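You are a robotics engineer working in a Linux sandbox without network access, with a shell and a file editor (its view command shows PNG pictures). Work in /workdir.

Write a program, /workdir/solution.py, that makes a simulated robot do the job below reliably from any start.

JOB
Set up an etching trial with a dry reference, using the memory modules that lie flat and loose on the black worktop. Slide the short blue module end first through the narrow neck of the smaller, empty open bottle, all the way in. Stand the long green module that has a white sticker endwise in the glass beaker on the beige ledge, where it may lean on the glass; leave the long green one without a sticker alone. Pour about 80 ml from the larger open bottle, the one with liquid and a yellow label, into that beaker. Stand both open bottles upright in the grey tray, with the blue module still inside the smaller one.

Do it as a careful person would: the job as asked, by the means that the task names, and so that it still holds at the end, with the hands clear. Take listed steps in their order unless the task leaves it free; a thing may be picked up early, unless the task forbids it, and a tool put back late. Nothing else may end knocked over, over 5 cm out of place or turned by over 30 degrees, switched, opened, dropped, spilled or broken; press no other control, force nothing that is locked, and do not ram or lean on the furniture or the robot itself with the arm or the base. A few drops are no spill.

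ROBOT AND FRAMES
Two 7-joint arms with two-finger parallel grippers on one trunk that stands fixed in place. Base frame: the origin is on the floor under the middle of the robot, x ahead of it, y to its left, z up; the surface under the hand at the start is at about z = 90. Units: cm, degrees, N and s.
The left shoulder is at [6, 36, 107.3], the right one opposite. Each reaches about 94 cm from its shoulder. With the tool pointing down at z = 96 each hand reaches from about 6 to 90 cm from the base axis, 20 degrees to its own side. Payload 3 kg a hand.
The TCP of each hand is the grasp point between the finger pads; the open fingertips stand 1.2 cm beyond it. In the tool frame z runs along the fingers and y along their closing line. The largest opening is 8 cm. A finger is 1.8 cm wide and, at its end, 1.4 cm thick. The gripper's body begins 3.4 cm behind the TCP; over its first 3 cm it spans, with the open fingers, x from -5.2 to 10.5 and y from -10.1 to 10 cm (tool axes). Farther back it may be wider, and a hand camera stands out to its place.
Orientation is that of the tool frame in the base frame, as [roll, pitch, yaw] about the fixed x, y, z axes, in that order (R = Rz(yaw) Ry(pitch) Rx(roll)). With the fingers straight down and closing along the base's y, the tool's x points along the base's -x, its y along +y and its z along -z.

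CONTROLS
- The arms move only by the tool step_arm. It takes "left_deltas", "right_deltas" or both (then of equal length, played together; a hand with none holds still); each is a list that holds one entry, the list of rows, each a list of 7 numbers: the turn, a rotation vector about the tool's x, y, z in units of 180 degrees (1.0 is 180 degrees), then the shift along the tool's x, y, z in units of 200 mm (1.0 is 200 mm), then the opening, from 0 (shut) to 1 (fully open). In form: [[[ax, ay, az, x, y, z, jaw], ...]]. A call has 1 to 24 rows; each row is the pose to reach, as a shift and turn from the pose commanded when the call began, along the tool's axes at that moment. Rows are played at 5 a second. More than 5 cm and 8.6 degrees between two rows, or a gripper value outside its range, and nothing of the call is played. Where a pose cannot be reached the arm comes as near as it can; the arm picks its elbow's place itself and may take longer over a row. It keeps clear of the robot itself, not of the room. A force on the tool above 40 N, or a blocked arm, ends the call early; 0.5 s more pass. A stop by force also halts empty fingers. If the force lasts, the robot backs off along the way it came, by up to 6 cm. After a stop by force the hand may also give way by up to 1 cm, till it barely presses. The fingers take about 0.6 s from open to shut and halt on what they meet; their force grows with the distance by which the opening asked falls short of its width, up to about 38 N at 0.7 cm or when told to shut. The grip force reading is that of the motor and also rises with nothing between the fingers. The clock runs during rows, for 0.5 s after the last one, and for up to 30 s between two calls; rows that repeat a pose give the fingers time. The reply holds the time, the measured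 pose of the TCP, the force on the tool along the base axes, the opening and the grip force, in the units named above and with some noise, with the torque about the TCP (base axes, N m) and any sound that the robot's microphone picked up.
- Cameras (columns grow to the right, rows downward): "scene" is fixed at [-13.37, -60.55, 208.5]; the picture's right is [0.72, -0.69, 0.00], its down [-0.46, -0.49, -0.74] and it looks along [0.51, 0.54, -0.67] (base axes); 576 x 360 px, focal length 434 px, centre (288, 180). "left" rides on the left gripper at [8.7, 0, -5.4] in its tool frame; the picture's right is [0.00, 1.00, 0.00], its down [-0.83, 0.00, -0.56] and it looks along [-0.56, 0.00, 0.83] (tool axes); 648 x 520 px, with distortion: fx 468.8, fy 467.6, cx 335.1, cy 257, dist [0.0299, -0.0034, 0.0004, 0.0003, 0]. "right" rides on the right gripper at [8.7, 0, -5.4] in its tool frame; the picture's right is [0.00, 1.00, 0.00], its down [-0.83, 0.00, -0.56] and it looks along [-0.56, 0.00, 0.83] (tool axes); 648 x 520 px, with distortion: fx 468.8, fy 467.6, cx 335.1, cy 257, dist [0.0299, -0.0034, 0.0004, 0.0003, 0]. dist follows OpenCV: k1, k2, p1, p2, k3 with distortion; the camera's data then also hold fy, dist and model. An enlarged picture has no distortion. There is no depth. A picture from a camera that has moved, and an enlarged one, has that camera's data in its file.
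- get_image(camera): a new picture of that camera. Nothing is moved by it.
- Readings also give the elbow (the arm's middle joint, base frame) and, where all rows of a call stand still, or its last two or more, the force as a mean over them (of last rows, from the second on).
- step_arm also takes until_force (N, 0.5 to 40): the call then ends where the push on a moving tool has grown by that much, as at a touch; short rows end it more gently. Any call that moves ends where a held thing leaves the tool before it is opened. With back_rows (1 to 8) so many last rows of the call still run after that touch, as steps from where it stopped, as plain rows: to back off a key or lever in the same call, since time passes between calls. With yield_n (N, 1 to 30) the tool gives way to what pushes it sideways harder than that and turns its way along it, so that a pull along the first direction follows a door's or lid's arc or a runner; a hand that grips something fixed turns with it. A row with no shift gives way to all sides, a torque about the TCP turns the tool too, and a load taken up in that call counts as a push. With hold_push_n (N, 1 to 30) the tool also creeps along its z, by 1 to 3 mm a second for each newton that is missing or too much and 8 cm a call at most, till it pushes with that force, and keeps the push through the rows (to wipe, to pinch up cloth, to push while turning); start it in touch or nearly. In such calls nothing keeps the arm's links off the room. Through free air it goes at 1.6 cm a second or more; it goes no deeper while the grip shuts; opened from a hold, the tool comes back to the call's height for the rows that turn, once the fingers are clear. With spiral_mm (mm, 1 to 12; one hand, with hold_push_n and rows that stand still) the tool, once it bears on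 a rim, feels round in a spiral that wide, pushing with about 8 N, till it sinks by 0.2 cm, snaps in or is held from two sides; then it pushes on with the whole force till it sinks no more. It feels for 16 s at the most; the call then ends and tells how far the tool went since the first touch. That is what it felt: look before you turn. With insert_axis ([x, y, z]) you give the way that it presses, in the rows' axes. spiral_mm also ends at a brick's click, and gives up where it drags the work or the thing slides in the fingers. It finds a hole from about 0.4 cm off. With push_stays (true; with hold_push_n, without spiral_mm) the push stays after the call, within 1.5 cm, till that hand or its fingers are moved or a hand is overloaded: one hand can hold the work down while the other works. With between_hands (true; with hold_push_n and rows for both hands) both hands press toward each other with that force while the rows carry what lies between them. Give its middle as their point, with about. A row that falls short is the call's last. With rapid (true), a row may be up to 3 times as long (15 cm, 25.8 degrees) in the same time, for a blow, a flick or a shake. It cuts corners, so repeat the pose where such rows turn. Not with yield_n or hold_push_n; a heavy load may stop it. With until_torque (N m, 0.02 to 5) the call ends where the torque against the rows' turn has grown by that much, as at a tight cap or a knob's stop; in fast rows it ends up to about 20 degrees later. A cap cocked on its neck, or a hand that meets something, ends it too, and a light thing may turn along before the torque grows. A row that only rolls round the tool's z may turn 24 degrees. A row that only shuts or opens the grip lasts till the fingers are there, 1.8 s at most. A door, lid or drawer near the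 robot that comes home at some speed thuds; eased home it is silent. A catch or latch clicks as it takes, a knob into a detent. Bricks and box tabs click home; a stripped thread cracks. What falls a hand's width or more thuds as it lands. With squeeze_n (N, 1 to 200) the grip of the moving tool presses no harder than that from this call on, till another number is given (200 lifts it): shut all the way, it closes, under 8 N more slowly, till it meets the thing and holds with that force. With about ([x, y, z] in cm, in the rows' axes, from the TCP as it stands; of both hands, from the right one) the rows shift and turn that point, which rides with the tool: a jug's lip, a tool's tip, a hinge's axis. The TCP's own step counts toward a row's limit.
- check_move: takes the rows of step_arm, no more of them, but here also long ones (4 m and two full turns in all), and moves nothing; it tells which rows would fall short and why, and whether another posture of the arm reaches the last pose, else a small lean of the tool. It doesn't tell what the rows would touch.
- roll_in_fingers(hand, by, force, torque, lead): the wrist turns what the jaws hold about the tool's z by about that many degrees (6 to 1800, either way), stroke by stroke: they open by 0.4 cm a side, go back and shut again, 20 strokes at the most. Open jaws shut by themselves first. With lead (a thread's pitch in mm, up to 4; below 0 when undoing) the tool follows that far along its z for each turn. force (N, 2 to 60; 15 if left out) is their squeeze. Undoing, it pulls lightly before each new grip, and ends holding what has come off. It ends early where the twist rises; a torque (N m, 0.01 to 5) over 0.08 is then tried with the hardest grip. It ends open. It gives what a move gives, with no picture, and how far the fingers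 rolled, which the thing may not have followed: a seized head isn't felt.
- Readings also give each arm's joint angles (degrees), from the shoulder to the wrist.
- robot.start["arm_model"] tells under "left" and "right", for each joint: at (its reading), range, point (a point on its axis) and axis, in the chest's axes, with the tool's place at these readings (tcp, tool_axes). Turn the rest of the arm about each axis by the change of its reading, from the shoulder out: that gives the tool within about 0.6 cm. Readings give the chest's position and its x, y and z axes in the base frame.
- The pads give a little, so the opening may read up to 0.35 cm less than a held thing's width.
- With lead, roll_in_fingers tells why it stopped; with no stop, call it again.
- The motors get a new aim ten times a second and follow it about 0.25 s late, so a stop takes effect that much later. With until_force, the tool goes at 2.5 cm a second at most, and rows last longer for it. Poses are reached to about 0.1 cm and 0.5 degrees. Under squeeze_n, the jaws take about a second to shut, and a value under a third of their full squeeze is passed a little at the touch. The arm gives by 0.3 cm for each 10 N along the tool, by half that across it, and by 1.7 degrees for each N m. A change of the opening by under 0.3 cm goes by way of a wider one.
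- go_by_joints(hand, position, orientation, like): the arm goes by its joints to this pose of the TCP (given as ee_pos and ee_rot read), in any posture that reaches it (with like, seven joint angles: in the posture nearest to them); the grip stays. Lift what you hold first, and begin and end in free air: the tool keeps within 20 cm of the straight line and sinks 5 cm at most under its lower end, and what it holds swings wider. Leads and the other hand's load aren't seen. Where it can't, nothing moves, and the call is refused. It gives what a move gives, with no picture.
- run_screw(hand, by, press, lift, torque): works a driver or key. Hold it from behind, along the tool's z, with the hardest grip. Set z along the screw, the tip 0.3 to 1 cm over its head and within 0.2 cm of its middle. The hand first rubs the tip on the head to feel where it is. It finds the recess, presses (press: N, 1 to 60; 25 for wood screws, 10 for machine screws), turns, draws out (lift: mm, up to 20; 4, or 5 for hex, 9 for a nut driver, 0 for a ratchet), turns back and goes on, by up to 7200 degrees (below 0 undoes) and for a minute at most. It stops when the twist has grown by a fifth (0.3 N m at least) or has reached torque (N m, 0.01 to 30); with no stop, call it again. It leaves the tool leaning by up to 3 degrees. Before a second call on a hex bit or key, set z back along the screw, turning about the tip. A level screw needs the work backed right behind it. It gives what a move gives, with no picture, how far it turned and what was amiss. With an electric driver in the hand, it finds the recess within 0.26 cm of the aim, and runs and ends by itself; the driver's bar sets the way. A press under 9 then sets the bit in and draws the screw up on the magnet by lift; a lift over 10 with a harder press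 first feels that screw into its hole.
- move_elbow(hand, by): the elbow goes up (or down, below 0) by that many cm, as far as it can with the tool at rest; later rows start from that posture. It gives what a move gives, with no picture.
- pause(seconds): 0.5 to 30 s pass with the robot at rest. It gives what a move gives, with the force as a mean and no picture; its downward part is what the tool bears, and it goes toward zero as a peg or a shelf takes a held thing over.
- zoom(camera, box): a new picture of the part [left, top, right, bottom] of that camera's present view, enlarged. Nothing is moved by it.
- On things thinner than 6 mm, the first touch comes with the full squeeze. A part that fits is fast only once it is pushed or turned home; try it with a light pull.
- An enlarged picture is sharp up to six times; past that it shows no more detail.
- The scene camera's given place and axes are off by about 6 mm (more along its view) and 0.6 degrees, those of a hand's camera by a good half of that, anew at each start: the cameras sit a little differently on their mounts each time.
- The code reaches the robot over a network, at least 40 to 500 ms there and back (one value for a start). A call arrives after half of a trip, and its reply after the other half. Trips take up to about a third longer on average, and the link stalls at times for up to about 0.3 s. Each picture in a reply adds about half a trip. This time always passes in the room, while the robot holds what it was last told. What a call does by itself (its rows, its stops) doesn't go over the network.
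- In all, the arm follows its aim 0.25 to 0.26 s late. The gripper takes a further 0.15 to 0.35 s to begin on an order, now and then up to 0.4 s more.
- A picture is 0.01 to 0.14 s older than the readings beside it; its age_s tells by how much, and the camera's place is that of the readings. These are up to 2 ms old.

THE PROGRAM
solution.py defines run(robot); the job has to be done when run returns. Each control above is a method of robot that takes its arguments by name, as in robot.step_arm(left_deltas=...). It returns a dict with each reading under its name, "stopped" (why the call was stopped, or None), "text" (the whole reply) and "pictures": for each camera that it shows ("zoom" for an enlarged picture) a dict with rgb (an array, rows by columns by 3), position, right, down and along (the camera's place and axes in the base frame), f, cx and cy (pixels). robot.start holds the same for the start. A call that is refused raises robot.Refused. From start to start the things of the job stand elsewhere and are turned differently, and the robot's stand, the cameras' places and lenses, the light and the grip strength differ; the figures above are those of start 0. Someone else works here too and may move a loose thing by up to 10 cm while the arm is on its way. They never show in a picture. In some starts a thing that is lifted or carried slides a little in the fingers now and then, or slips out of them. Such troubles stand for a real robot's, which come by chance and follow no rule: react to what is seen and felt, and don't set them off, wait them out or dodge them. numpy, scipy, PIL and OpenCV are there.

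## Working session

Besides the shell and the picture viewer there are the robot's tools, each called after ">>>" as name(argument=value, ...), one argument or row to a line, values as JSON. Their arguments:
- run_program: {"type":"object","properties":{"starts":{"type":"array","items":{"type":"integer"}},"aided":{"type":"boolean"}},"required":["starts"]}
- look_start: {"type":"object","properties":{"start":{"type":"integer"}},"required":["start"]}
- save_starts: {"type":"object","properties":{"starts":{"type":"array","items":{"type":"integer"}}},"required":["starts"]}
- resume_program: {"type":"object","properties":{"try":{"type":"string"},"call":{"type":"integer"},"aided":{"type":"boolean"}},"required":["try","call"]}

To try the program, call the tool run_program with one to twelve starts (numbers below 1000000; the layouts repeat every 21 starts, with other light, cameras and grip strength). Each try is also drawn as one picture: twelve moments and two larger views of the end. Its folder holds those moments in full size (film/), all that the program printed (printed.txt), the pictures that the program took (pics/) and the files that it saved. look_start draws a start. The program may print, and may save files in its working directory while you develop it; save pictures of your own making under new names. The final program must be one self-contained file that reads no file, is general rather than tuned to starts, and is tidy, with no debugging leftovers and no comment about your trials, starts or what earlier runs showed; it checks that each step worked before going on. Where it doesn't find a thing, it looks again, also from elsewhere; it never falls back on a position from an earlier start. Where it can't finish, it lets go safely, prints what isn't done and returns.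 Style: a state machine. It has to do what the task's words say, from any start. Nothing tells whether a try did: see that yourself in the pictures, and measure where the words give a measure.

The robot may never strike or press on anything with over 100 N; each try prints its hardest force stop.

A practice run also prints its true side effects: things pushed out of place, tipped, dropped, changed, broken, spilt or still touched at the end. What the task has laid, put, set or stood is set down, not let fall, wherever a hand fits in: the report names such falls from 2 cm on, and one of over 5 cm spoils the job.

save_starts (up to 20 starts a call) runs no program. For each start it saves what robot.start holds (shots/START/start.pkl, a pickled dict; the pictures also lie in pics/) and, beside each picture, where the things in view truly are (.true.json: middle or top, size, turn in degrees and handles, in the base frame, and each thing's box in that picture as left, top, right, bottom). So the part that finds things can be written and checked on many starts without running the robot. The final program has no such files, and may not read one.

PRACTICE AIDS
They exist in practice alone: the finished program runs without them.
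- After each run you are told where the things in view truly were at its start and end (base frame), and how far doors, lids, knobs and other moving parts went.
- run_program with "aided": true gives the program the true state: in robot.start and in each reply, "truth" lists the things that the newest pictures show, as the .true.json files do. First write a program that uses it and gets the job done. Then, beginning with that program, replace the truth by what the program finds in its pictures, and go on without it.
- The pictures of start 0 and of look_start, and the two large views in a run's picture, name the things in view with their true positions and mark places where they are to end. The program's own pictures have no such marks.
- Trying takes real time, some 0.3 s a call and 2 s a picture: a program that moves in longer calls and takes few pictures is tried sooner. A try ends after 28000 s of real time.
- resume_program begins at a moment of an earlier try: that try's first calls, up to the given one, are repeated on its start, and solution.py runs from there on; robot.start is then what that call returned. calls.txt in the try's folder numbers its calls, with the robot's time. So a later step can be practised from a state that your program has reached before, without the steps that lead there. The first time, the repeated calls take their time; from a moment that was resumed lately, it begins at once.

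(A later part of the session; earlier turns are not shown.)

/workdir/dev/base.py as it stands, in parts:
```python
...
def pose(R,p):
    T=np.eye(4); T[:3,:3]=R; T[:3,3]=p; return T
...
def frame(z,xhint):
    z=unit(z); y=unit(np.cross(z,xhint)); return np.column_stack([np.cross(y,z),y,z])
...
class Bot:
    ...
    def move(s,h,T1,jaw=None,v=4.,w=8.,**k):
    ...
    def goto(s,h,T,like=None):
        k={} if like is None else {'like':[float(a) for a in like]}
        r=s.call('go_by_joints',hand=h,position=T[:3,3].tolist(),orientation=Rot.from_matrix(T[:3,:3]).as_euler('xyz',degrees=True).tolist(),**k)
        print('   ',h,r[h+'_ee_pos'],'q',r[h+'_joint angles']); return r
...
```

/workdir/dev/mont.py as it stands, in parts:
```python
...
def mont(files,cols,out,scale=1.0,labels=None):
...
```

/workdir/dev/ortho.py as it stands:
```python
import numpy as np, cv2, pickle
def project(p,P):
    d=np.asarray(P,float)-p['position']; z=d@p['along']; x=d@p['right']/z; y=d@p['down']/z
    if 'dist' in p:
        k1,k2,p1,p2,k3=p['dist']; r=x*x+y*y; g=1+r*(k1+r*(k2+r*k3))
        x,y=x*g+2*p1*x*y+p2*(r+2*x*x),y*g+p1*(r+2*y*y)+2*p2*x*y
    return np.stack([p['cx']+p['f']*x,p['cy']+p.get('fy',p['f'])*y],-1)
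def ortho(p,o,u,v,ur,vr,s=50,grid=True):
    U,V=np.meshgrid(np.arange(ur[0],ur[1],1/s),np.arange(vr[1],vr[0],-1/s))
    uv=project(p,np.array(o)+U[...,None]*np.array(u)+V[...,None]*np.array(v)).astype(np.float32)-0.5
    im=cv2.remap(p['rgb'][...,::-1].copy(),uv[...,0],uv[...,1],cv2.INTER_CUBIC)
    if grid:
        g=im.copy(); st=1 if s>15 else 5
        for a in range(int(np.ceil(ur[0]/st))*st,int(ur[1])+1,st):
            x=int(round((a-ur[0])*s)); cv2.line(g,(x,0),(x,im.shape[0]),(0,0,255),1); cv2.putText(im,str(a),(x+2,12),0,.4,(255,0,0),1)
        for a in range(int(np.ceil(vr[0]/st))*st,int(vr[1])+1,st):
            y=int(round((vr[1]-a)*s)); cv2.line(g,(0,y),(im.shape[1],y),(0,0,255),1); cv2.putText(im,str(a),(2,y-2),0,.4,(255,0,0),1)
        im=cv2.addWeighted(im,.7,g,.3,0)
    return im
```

View /workdir/viz/a.png

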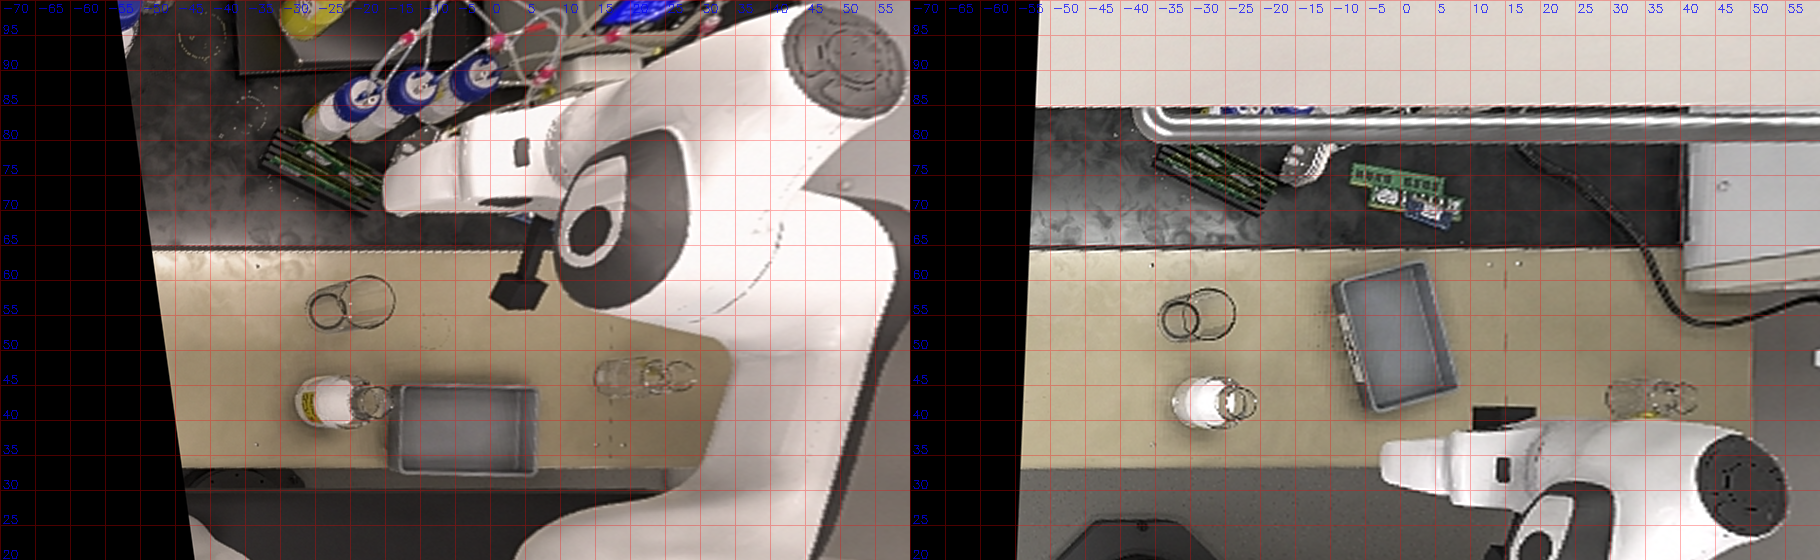

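```bash
cd /workdir; cat > dev/kin2.py <<'E'
def turn(axis, angle):
    c, s = np.cos(angle), np.sin(angle)
    i, j = (axis + 1) % 3, (axis + 2) % 3
    R = np.zeros(np.shape(angle) + (3, 3))
    R[..., axis, axis] = 1
    R[..., i, i] = R[..., j, j] = c
    R[..., j, i], R[..., i, j] = s, -s
    return R

AXES = (2, 1, 2, 1, 2, 1, 2)
OFFSETS = np.array([[0,0,0],[0,0,0],[0,0,0],[8.25,0,31.6],[-8.25,0,38.4],[0,0,0],[-8.8,0,20.7]])
LINK_BALLS = [
 [(0,-3,0,6.5),(0,-7.5,0,6),(0,0,-10,6.5),(0,0,-18,7),(0,0,-27,8)],
 [(0,3,0,6.5),(0,7.5,0,6),(0,2,7,6.5),(0,0,13,6.3),(0,0,18,6.3)],
 [(0,0,22,6.3),(3,1,27,6),(8.25,2,31.6,6),(8.25,6,31.6,5.6)],
 [(0,-2,0,6),(0,-6,0,5.6),(-4,-1,4,6),(-8.25,0,7,6),(-8.25,0,12,6)],
 [(0,0,-22,5.8),(0,4,-17.5,5),(0,7.5,-13,3.8),(0,9,-9,3.5),(0,9.5,-5,4),(0,8,0,5.2),(0,3.5,0,5.2)],
 [(0,0,0,5.2),(-4.5,0,-1,5),(-8.8,0,-3.5,5),(-8.8,0,1.5,4.8)],
]
HAND_BALLS = ([(0,y,z,2.2) for y in np.linspace(-8.2,8.2,8) for z in (-5.3,-8.4)]
  +[(0,0,-14,4.6),(0,0,-11.5,4.0),(0,6.5,-11.5,1.5),(0,9,-11,1.5),(0,-6.5,-12.5,2.6),(-4,0,-5.4,1.9),(-4,0,-7,1.9),(4.2,0,-8.5,1.3),(6.7,0,-7.6,1.3),(9.25,0,-6.4,2.1)])
class Chain:
    def __init__(s,start,hand):
        m=start['arm_model'][hand]
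        s.lim=np.array(m['range'],float); s.S=np.array(start['chest position'])+m['point'][0]
        u=np.sign(m['axis'][0][2]); s.sign=np.array([u,1,u,1,u,1,u])
        rows=[(k,*b) for k,bs in enumerate(LINK_BALLS+[HAND_BALLS]) for b in bs]; rows=np.array(rows)
        s.link,s.centre,s.radius=rows[:,0].astype(int),rows[:,1:4],rows[:,4]
    def frames(s,q):
        th=np.radians(np.atleast_2d(q)*s.sign); R=np.zeros((len(th),7,3,3)); P=np.zeros((len(th),7,3))
        r,p=np.eye(3),s.S
        for j in range(7):
            p=p+r@OFFSETS[j]; r=r@turn(AXES[j],th[:,j]); R[:,j],P[:,j]=r,p
        return R,P
    def fk(s,q):
        R,P=s.frames(q); return pose(R[0,6],P[0,6])
    def balls(s,q):
        R,P=s.frames(q); return np.einsum('nkab,kb->nka',R[:,s.link],s.centre)+P[:,s.link]
    def solutions(s,T,step=2.,margin=6):
        q7=np.radians(np.arange(*s.lim[6],step))*s.sign[6]
        R6=T[:3,:3]@turn(2,-q7); w=T[:3,3]-R6@OFFSETS[6]-s.S
        e,f=OFFSETS[3],OFFSETS[4]; le,lf=np.linalg.norm(e),np.linalg.norm(f); out=[]
        with np.errstate(invalid='ignore'):
            q4=np.arccos(e@f/le/lf)+np.arccos(((w*w).sum(1)-le*le-lf*lf)/(2*le*lf))
            b=turn(1,-q4)@e+f; c=np.einsum('nab,na->nb',R6,w)
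            for k in (1,-1):
                q6=np.arctan2(-c[:,0],c[:,2])+k*np.arccos(b[:,2]/np.hypot(c[:,0],c[:,2]))
                d=np.einsum('nab,nb->na',turn(1,q6),c)
                q5=np.arctan2(0,b[:,0])-np.arctan2(d[:,1],d[:,0])
                M=R6@turn(1,-q6)@turn(2,-q5)@turn(1,-q4)
                for g in (1,-1):
                    out.append(np.column_stack([np.arctan2(g*M[:,1,2],g*M[:,0,2]),g*np.arccos(M[:,2,2]),np.arctan2(g*M[:,2,1],-g*M[:,2,0]),q4,q5,q6,q7]))
            q=np.degrees(np.vstack(out))*s.sign; mid=s.lim.mean(1); q=(q-mid+180)%360-180+mid
            return q[((q>s.lim[:,0]+margin)&(q<s.lim[:,1]-margin)).all(1)]
    def jac(s,q):
        R,P=s.frames(q); ax=R[0,np.arange(7),:,AXES]*s.sign[:,None]
        return pose(R[0,6],P[0,6]),np.hstack([np.cross(ax,P[0,6]-P[0]),ax]).T
E
cat > dev/k2.py <<'E'
exec(open('dev/base.py').read()); exec(open('dev/kin2.py').read())
import sys; sys.path.insert(0,'dev')
from ortho import *; from mont import mont
np.set_printoptions(precision=1,suppress=True,linewidth=200)
ims=[]
for s in (0,2,7,4):
    st=pickle.load(open(f'shots/{s}/start.pkl','rb'))
    C={h:Chain(st,h) for h in('left','right')}
    p=st['pictures']['scene']; im=cv2.resize(p['rgb'][...,::-1],None,fx=1.6,fy=1.6,interpolation=cv2.INTER_CUBIC)
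    for h in C:
        q=st[h+'_joint angles']; T=C[h].fk(q); print(T[:3,3],st[h+'_ee_pos'])
        t=time.time(); Q=C[h].solutions(T); print(len(Q),time.time()-t,max(np.abs(C[h].fk(x)-T).max() for x in Q),Q[np.abs(Q-q).max(1).argmin()],q)
        B=C[h].balls(q)[0]
        for b,r in zip(B,C[h].radius):
            z=(b-p['position'])@p['along']
            if z>10: cv2.circle(im,tuple((project(p,b)*1.6).round().astype(int)),int(r*p['f']/z*1.6),(0,0,255),1)
    ims.append(im)
mont(ims,2,'viz/a.png')
E
python3 dev/k2.py
cat > dev/e3.py <<'E'
def run(robot):
    b=Bot(robot); C={h:Chain(robot.start,h) for h in('left','right')}
    rng=np.random.default_rng(1); log=[]
    b.move('left',pose(b.T('left')[:3,:3],[35,55,128]))
    h='right'; c=C[h]
    def rnd():
        while 1:
            R=Rot.from_rotvec(rng.normal(0,.55,3)).as_matrix()@frame([0,0,-1],[-1,0,0])
            T=pose(R,rng.uniform([35,-30,122],[55,0,130])); Q=c.solutions(T,margin=15)
            if len(Q):
                B=c.balls(Q); ok=((B[:,10:,2]-c.radius[10:]).min(1)>110)&~((B[...,0]+c.radius>52)&(B[...,1]-c.radius<-40)).any(1)&(np.abs(Q[:,0])<80)&(B[...,1].max(1)<20)&(B[...,2].max(1)<155)
                if ok.sum()>5: return T,Q[ok]
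    for i in range(10):
        T,Q=rnd(); q=Q[rng.integers(len(Q))]; q0=b.last[h+'_joint angles']; t0=b.last['clock']
        print('like',q.round(1))
        try: r=b.goto(h,T,q)
        except robot.Refused as e: print('REFUSED',e); continue
        if i==0: print(r['text'])
        log.append(('go',q0,q,r[h+'_joint angles'],r['clock']-t0))
        for k in range(3):
            q0=b.last[h+'_joint angles']; T0=b.T(h)
            T1=T0 if k==0 else pose(Rot.from_rotvec(rng.normal(0,.25,3)).as_matrix()@T[:3,:3],T[:3,3]+rng.normal(0,[4,5,1]))
            r=b.move(h,T1); log.append(('step',q0,T1,r[h+'_joint angles']))
    rows=[[0,0,0,0,0,-.2*k,1] for k in range(1,20)]
    print(robot.check_move(right_deltas=[rows]))
    print(robot.check_move(right_deltas=[rows[:1]]))
    pickle.dump(log,open('log.pkl','wb'))
E
cat dev/base.py dev/kin2.py dev/e3.py > solution.py
```

```text
[ 52.5  12.8 125.3] [52.56, 12.82, 125.24]
97 0.0025548934936523438 8.526512829121202e-14 [ 9.9 -7.1 15.3 99.7  1.8 87.1 25. ] [19.9, -6.9, 6.1, 99.7, 0.7, 87.1, 25.9]
[ 45.5 -29.2 129.6] [45.54, -29.23, 129.52]
135 0.0017313957214355469 6.394884621840902e-14 [  1.2 -26.2   6.2 111.9   2.7  94.    7. ] [4.0, -26.1, 4.2, 111.9, 1.8, 94.0, 7.9]
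[ 51.    5.6 126.7] [51.02, 5.68, 126.64]
92 0.0031557083129882812 2.1316282072803006e-13 [ 4.1 -2.5 29.1 92.3  1.2 89.8 33. ] [26.7, -2.2, 7.1, 92.3, 0.3, 89.8, 33.7]
[ 47.8 -33.6 123.4] [47.71, -33.64, 123.37]
117 0.0016655921936035156 7.105427357601002e-14 [  2.5 -25.2   0.6 120.5   0.3  84.7   3. ] [1.2, -25.2, 1.6, 120.5, 0.7, 84.7, 2.6]
[ 49.7  18.9 124. ] [49.74, 18.92, 123.93]
108 0.0014696121215820312 5.684341886080802e-14 [  9.9 -16.4   9.7 111.4   2.7  84.8  19. ] [10.4, -16.4, 9.3, 111.4, 2.6, 84.8, 19.1]
[ 58.  -24.4 126.1] [57.98, -24.35, 126.07]
96 0.002085447311401367 7.105427357601002e-14 [19.2 -4.3 -6.3 95.6 -0.5 88.7 13. ] [6.3, -4.3, 6.0, 95.6, 0.4, 88.7, 12.3]
[ 54.6  13.7 125.6] [54.51, 13.61, 125.6]
96 0.0014615058898925781 1.2789769243681803e-13 [30.3 -4.1 -5.4 96.1 -0.4 88.  25. ] [18.7, -4.1, 5.7, 96.1, 0.4, 88.0, 24.4]
[ 49.9 -26.7 125.8] [49.9, -26.67, 125.82]
116 0.0017001628875732422 7.105427357601002e-14 [  7.6 -19.3   3.6 111.6   1.2  87.7  11. ] [6.0, -19.3, 4.9, 111.6, 1.6, 87.7, 10.6]
```

View /workdir/viz/a.png

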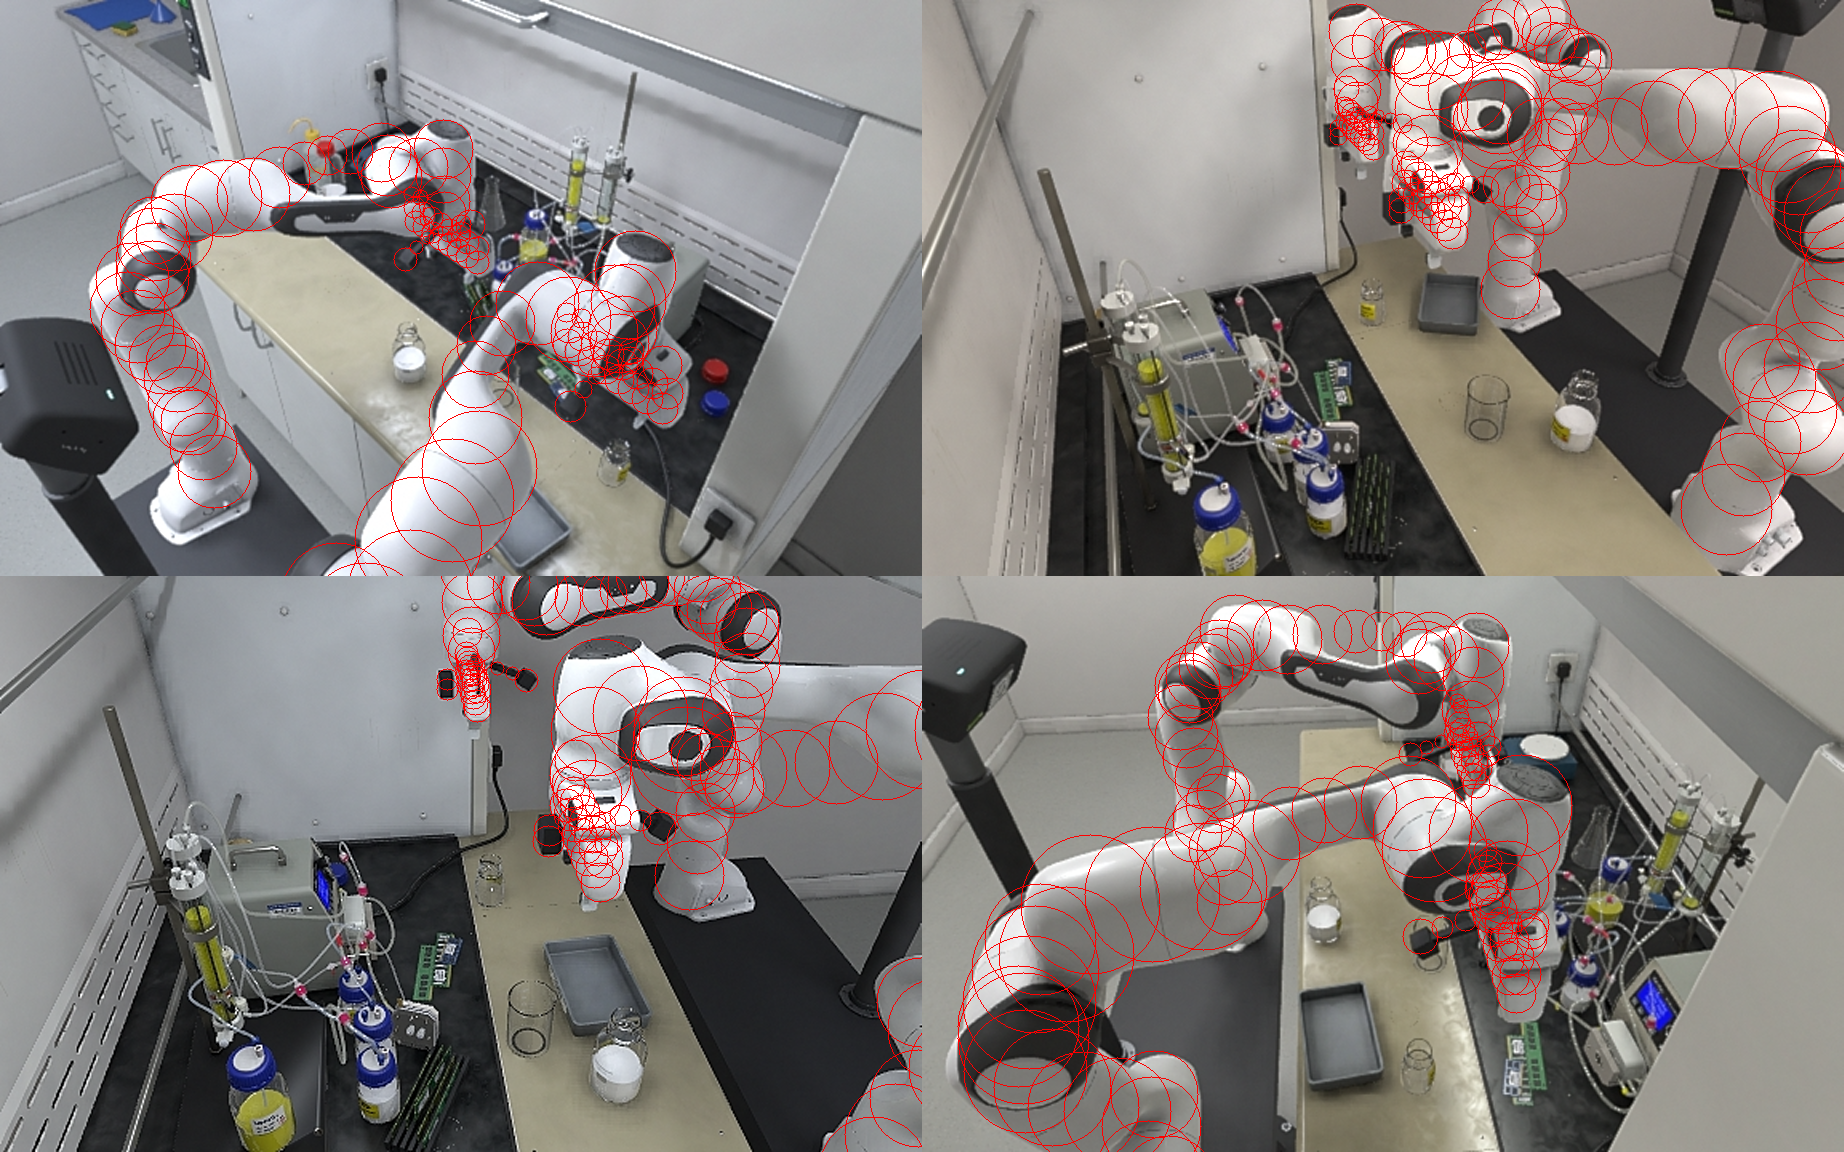

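>>> run_program(
  starts=[0],
)

```text
start 0: the program ran to its end; ended at 75 s after 43 calls; force stops 0; side effects: none; picture: runs/006_start0/film.png
truly, at the start (base frame, cm): laptop memory module middle [68.6, -5.7, 90.5], turned 72.0 degrees; sample bottle top [60.2, -25.4, 90.4], turned -2.0 degrees; column stand middle [98.9, 21.9, 118.0], turned -90.0 degrees; memory module middle [70.1, -4.0, 90.2], turned -99.0 degrees; beaker top [58.4, 2.9, 90.4], turned -142.0 degrees; etchant bottle middle [48.7, 22.3, 96.8], turned 178.0 degrees; lab beaker middle [58.5, 3.0, 94.7], turned -142.0 degrees; laptop tray middle [39.4, -18.2, 91.6], turned 82.0 degrees; sample bottle middle [60.2, -25.4, 94.7], turned -2.0 degrees; pump plug middle [55.7, -47.7, 107.0], turned -90.0 degrees; thick silicone tubing middle [82.7, 7.4, 108.7]; luer collar middle [81.8, 6.0, 105.6], turned -84.0 degrees; luer socket middle [81.3, 5.8, 104.8], turned -84.0 degrees; bluish PTFE tubing middle [82.9, 16.7, 105.7]; white vent plug middle [80.8, 19.8, 103.4], turned -90.0 degrees; luer socket middle [84.5, 14.4, 107.0], turned -145.0 degrees
truly, at the end (base frame, cm): laptop memory module middle [68.6, -5.7, 90.5], turned 72.0 degrees; column stand middle [98.9, 21.9, 118.0], turned -90.0 degrees; memory module middle [70.1, -4.0, 90.2], turned -99.0 degrees; etchant bottle middle [48.7, 22.3, 96.8], turned 178.0 degrees; lab beaker middle [58.5, 3.0, 94.7], turned -142.0 degrees; laptop tray middle [39.4, -18.2, 91.6], turned 82.0 degrees; pump plug middle [55.7, -47.7, 107.0], turned -90.0 degrees; luer socket middle [81.3, 5.8, 104.8], turned -84.0 degrees; luer collar middle [81.8, 6.0, 105.6], turned -84.0 degrees; thick silicone tubing middle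 [82.7, 7.4, 108.7]
truly, parts that move: pump speed dial turns from 0 (shut) to 270 (open) degrees: 129.6 at the start, 129.6 to 129.6 on the way, 129.6 at the end; pump power switch turns from -14 (shut) to 14 (open) degrees: 14 at the start, 14 to 14 on the way, 14 at the end
 69.4, -22.3, 120.8, 64.7] F [0.0, -0.2, 0.4] open 7.99 0.1
step_arm 1.6s clock 59.1 stopped None pics []
    right [46.3, -12.58, 128.11] err [-0.05 -0.12 -0.1 ] 0.19 q [-63.6, 25.1, 116.5, 93.5, -27.5, 110.8, 65.3] F [-0.2, -0.2, -0.9] open 7.99 0.0
step_arm 1.6s clock 60.1 stopped None pics []
    right [49.01, -8.39, 127.29] err [-0.14  0.05  0.04] 0.3 q [-27.6, 24.7, 81.4, 74.8, -20.7, 119.7, 55.6] F [-0.4, -0.6, 0.5] open 7.99 0.0
like [ 72.9 -38.2 -23.6 139.8 -39.8  46.   43. ]
go_by_joints 5.3s clock 63.8 stopped None pics []
    right [40.97, -4.6, 122.97] q [72.3, -38.0, -23.2, 139.8, -39.1, 45.7, 42.3]
step_arm 1.4s clock 64.6 stopped None pics []
    right [40.97, -4.59, 123.0] err [ 0.02 -0.01  0.02] 0.0 q [72.3, -38.0, -23.2, 139.7, -39.0, 45.7, 42.3] F [-0.9, 0.2, -0.2] open 7.99 0.0
step_arm 1.8s clock 66.0 stopped None pics []
    right [36.1, -3.86, 120.81] err [-0.12 -0.05  0.03] 0.47 q [78.5, -43.6, -23.7, 145.4, -42.5, 48.0, 22.5] F [0.0, -0.4, -0.4] open 7.99 0.1
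step_arm 2.0s clock 67.5 stopped None pics []
    right [38.41, -3.34, 123.69] err [ 0.05 -0.08 -0.04] 0.39 q [77.1, -36.0, -23.7, 133.2, -26.5, 57.7, 42.6] F [0.3, 0.5, -0.1] open 7.99 0.0
like [-49.5  38.   89.   93.8  21.7 118.   49. ]
go_by_joints 5.7s clock 71.9 stopped None pics []
    right [42.23, -10.78, 125.06] q [-49.5, 35.9, 87.5, 93.7, 23.1, 118.6, 47.5]
step_arm 1.5s clock 72.7 stopped None pics []
    right [42.24, -10.76, 125.04] err [ 0.03 -0.01 -0.  ] 0.0 q [-49.4, 36.0, 87.4, 93.7, 23.1, 118.6, 47.5] F [-0.2, 0.1, -0.3] open 7.99 0.0
step_arm 1.4s clock 73.6 stopped None pics []
    right [35.33, -6.8, 124.81] err [-0.42  0.06  0.02] 0.35 q [-57.5, 31.6, 98.7, 105.1, 27.5, 112.4, 45.0] F [0.6, -0.5, -0.1] open 7.99 0.1
step_arm 1.9s clock 75.0 stopped None pics []
    right [44.27, -9.76, 123.89] err [ 0.27 -0.15  0.06] 0.67 q [-18.6, 48.6, 71.5, 68.7, 18.2, 143.5, 64.4] F [-1.5, 0.1, 0.7] open 7.99 0.1
{'stopped': None, 'text': 'right hand would fall short: row 2, 3, 4, 5, 6, 7, 8, 9, 10, 11, 12, 13, 14, 15, 16, 17, 18, 19 (row 2: the arm is stretched; short by 2.9 cm and 0.0 degrees; no clear posture reaches the last pose from here)', 'right hand would fall short': 'row 2, 3, 4, 5, 6, 7, 8, 9, 10, 11, 12, 13, 14, 15, 16, 17, 18, 19 (row 2: the arm is stretched; short by 2.9 cm and 0.0 degrees; no clear posture reaches the last pose from here)', 'pictures': {}}
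{'stopped': None, 'text': 'every row is in reach', 'every row is in reach': '', 'pictures': {}}
```

```bash
cd /workdir; cat > dev/k3.py <<'E'
exec(open('dev/base.py').read()); exec(open('dev/kin2.py').read())
np.set_printoptions(precision=1,suppress=True,linewidth=200)
st=pickle.load(open('shots/0/start.pkl','rb')); c=Chain(st,'right')
log=pickle.load(open('runs/006_start0/log.pkl','rb'))
def track(q,T1,W=np.ones(7)):
    q=np.array(q,float); T0=c.fk(q); rv=Rot.from_matrix(T1[:3,:3]@T0[:3,:3].T).as_rotvec()
    for f in list(np.linspace(0,1,12)[1:])+[1,1]:
        T,J=c.jac(q); e=np.r_[T0[:3,3]*(1-f)+T1[:3,3]*f-T[:3,3],Rot.from_matrix(Rot.from_rotvec(rv*f).as_matrix()@T0[:3,:3]@T[:3,:3].T).as_rotvec()]
        q=q+np.degrees(W*(np.linalg.pinv(J*W)@e))
    return q
for l in log:
    if l[0]=='go': print('go  ',np.array(l[1]),l[2],np.array(l[3])-l[2],'t',round(l[4],1),'maxd',np.abs(l[2]-l[1]).max().round())
    else:
        print('  step',np.array(l[1]),'d',np.array(l[3])-l[1],'pred err',np.array(l[3])-track(l[1],l[2]))
E
python3 dev/k3.py; grep -i refus runs/006_start0/printed.txt
```

```text
go   [  4.  -26.1   4.2 111.9   1.8  94.    7.9] [ 72.3  23.8 -79.4  78.   31.6 123.8 -11. ] [-1.6 -2.7  4.2  0.2 -2.2 -1.1  2.2] t 3.0 maxd 84.0
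  step [ 70.7  21.1 -75.2  78.2  29.4 122.7  -8.8] d [-0.2  0.   0.   0.   0.   0.   0. ] pred err [-0.1 -0.  -0.   0.  -0.1 -0.  -0.1]
  step [ 70.5  21.1 -75.2  78.2  29.4 122.7  -8.8] d [-8.9  3.5  7.3 -3.9  8.7  5.8 -4.3] pred err [-0.5 -0.2  0.8 -0.1 -0.3 -0.1 -0.3]
  step [ 61.6  24.6 -67.9  74.3  38.1 128.5 -13.1] d [ 21.1 -10.6 -12.1  10.9 -20.2 -15.8  -1.2] pred err [ 1.2  0.3 -1.4  0.1  0.3  0.2  0.1]
go   [ 82.7  14.  -80.   85.2  17.9 112.7 -14.3] [-56.6 -21.5  83.1  82.6  14.9 104.1  37. ] [ 0.4  0.3 -0.1  0.2 -0.5 -0.3  0. ] t 5.4 maxd 163.0
  step [-56.2 -21.2  83.   82.8  14.4 103.8  37. ] d [0.1 0.  0.  0.  0.  0.  0. ] pred err [ 0.3  0.  -0.2  0.1 -0.  -0.1  0. ]
  step [-56.1 -21.2  83.   82.8  14.4 103.8  37. ] d [-34.4 -20.   19.3 -34.1  -6.4  26.5  -4.5] pred err [ 0.1 -0.1 -0.3 -0.1  0.2  0.2  0.2]
  step [-90.5 -41.2 102.3  48.7   8.  130.3  32.5] d [ 21.9  16.2  -1.9  27.4  -7.9 -29.9 -20.3] pred err [-0.9  0.2  0.9 -0.5 -0.1  0.3  0.2]
go   [-68.6 -25.  100.4  76.1   0.1 100.4  12.2] [  3.3  20.5  50.8  78.8 -50.  129.7  37. ] [ 1.3 -0.6 -2.   0.1  0.7 -0.6 -0.4] t 2.9 maxd 72.0
  step [  4.6  19.9  48.8  78.9 -49.3 129.1  36.6] d [-0.1  0.   0.1  0.   0.1  0.   0. ] pred err [-0.1 -0.1  0.1  0.1  0.1 -0.1 -0. ]
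  step [  4.5  19.9  48.9  78.9 -49.2 129.1  36.6] d [ 6.3  3.3 -0.2 -5.  -1.5  6.3  1. ] pred err [ 0.4 -0.1 -0.4  0.2  0.1 -0.  -0.1]
  step [ 10.8  23.2  48.7  73.9 -50.7 135.4  37.6] d [ -8.8 -14.    3.1  18.6   3.9 -23.8   3.6] pred err [ 0.6  0.2 -0.4 -0.4  0.1  0.5  0.1]
go   [  2.    9.2  51.8  92.5 -46.8 111.6  41.2] [ 47.6 -56.  -30.8 135.   -6.   75.4  65. ] [ 0.2  0.  -0.1 -0.1 -0.2  0.2  0.4] t 3.1 maxd 83.0
  step [ 47.8 -56.  -30.9 134.9  -6.2  75.6  65.4] d [ 0.   0.1  0.1 -0.1 -0.1  0.   0. ] pred err [-0.   0.1  0.  -0.1 -0.1  0.  -0. ]
  step [ 47.8 -55.9 -30.8 134.8  -6.3  75.6  65.4] d [ -4.8  -5.4  10.6   7.2 -11.2  -6.5  -2.7] pred err [-0.7 -0.1  0.   0.3  0.7 -0.6 -1. ]
  step [ 43.  -61.3 -20.2 142.  -17.5  69.1  62.7] d [  4.7  13.6  -6.9 -18.    0.9  27.2 -14.8] pred err [-0.  -0.1  0.1 -0.1  0.2  0.2  0.3]
go   [ 47.7 -47.7 -27.1 124.  -16.6  96.3  47.9] [ 58.2  20.  -43.   66.8  34.9 119.5  37. ] [ 1.   0.4 -1.5 -0.   0.4  0.2 -0.4] t 2.7 maxd 68.0
  step [ 59.2  20.4 -44.5  66.8  35.3 119.7  36.6] d [ 0.  -0.1  0.   0.1  0.   0.   0. ] pred err [ 0.1 -0.1 -0.   0.2 -0.1 -0.1 -0.1]
  step [ 59.2  20.3 -44.5  66.9  35.3 119.7  36.6] d [ 15.2 -15.1  -0.8  21.1 -16.5 -39.1  16. ] pred err [-1.2  0.3  1.  -0.5  0.1  0.5 -0. ]
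  step [ 74.4   5.2 -45.3  88.   18.8  80.6  52.6] d [-40.3  39.5  12.2 -63.7  34.4  58.7  -9.6] pred err [-0.1  0.8 -0.4 -2.2  1.3 -1.8  2.2]
go   [ 34.1  44.7 -33.1  24.3  53.2 139.3  43. ] [  76.3   56.1 -117.7   81.4   56.6  149.7   51. ] [ 1.9 -2.6  1.8  0.6 -1.8 -2.1  1.9] t 3.3 maxd 85.0
  step [  78.2   53.5 -115.9   82.    54.8  147.6   52.9] d [-0.1 -0.1  0.   0.   0.   0.   0. ] pred err [-0.1 -0.1  0.   0.  -0.1  0.  -0.1]
  step [  78.1   53.4 -115.9   82.    54.8  147.6   52.9] d [ 7.6 -0.2 -3.2  2.   2.  -6.  -8.6] pred err [ 0.5 -0.2  0.1  0.5 -0.4 -0.6  0. ]
  step [  85.7   53.2 -119.1   84.    56.8  141.6   44.3] d [-8.6  2.7  0.   6.3 17.1 -7.8 28.9] pred err [-0.5  0.4 -0.2 -0.4  0.5  0.7 -0.1]
go   [  77.1   55.9 -119.1   90.3   73.9  133.8   73.2] [  4.6 -41.3  14.9 129.5  14.   84.6 -11. ] [ 0.2  0.1 -0.2  0.1 -0.1 -0.1  0.1] t 4.6 maxd 134.0
  step [  4.8 -41.2  14.7 129.6  13.9  84.5 -10.9] d [0.1 0.  0.  0.  0.  0.  0. ] pred err [ 0.1  0.1 -0.1 -0.  -0.   0.  -0. ]
  step [  4.9 -41.2  14.7 129.6  13.9  84.5 -10.9] d [  3.7  -6.9  -9.7   1.6 -18.1  18.1 -26.8] pred err [ 0.5 -0.3 -0.4  0.2 -0.  -0.1  0.3]
  step [  8.6 -48.1   5.  131.2  -4.2 102.6 -37.7] d [ -3.2  -7.4  -2.3  19.7  45.1 -45.4  24. ] pred err [-0.9  0.3  0.7 -0.6  0.   0.9  0.2]
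go   [  5.4 -55.5   2.7 150.9  40.9  57.2 -13.7] [-22.4  33.8  83.6  68.9 -25.4 122.   67. ] [ 0.6 -3.1 -4.1  0.4  3.  -1.1 -2.3] t 3.3 maxd 89.0
  step [-21.8  30.7  79.5  69.3 -22.4 120.9  64.7] d [ 0.  -0.1 -0.1  0.1  0.1 -0.1  0. ] pred err [-0.1 -0.1 -0.1  0.1  0.1 -0.2  0. ]
  step [-21.8  30.6  79.4  69.4 -22.3 120.8  64.7] d [-41.8  -5.5  37.1  24.1  -5.2 -10.    0.6] pred err [ 1.1  1.2 -0.1  0.3 -0.9  0.2  0.9]
  step [-63.6  25.1 116.5  93.5 -27.5 110.8  65.3] d [ 36.   -0.4 -35.1 -18.7   6.8   8.9  -9.7] pred err [ 0.2 -0.9 -0.9 -0.   0.6 -0.  -0.4]
go   [-27.6  24.7  81.4  74.8 -20.7 119.7  55.6] [ 72.9 -38.2 -23.6 139.8 -39.8  46.   43. ] [-0.6  0.2  0.4  0.   0.7 -0.3 -0.7] t 3.7 maxd 105.0
  step [ 72.3 -38.  -23.2 139.8 -39.1  45.7  42.3] d [ 0.   0.   0.  -0.1  0.1  0.   0. ] pred err [-0.1 -0.   0.  -0.1  0.1  0.   0.1]
  step [ 72.3 -38.  -23.2 139.7 -39.   45.7  42.3] d [  6.2  -5.6  -0.5   5.7  -3.5   2.3 -19.8] pred err [-0.  -0.3  0.2  0.4 -0.6 -0.   0.6]
  step [ 78.5 -43.6 -23.7 145.4 -42.5  48.   22.5] d [ -1.4   7.6   0.  -12.2  16.    9.7  20.1] pred err [ 0.1  0.3 -0.1 -0.3  0.3  0.3 -0. ]
go   [ 77.1 -36.  -23.7 133.2 -26.5  57.7  42.6] [-49.5  38.   89.   93.8  21.7 118.   49. ] [ 0.  -2.1 -1.5 -0.1  1.4  0.6 -1.5] t 4.4 maxd 127.0
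  step [-49.5  35.9  87.5  93.7  23.1 118.6  47.5] d [ 0.1  0.1 -0.1  0.   0.   0.   0. ] pred err [ 0.1  0.1 -0.1 -0.  -0.  -0.   0. ]
  step [-49.4  36.   87.4  93.7  23.1 118.6  47.5] d [-8.1 -4.4 11.3 11.4  4.4 -6.2 -2.5] pred err [-0.5  0.1  0.6 -0.1 -0.   0.4  0.4]
  step [-57.5  31.6  98.7 105.1  27.5 112.4  45. ] d [ 38.9  17.  -27.2 -36.4  -9.3  31.1  19.4] pred err [ 0.2 -0.6 -1.   0.   0.1 -0.6 -1.1]
```

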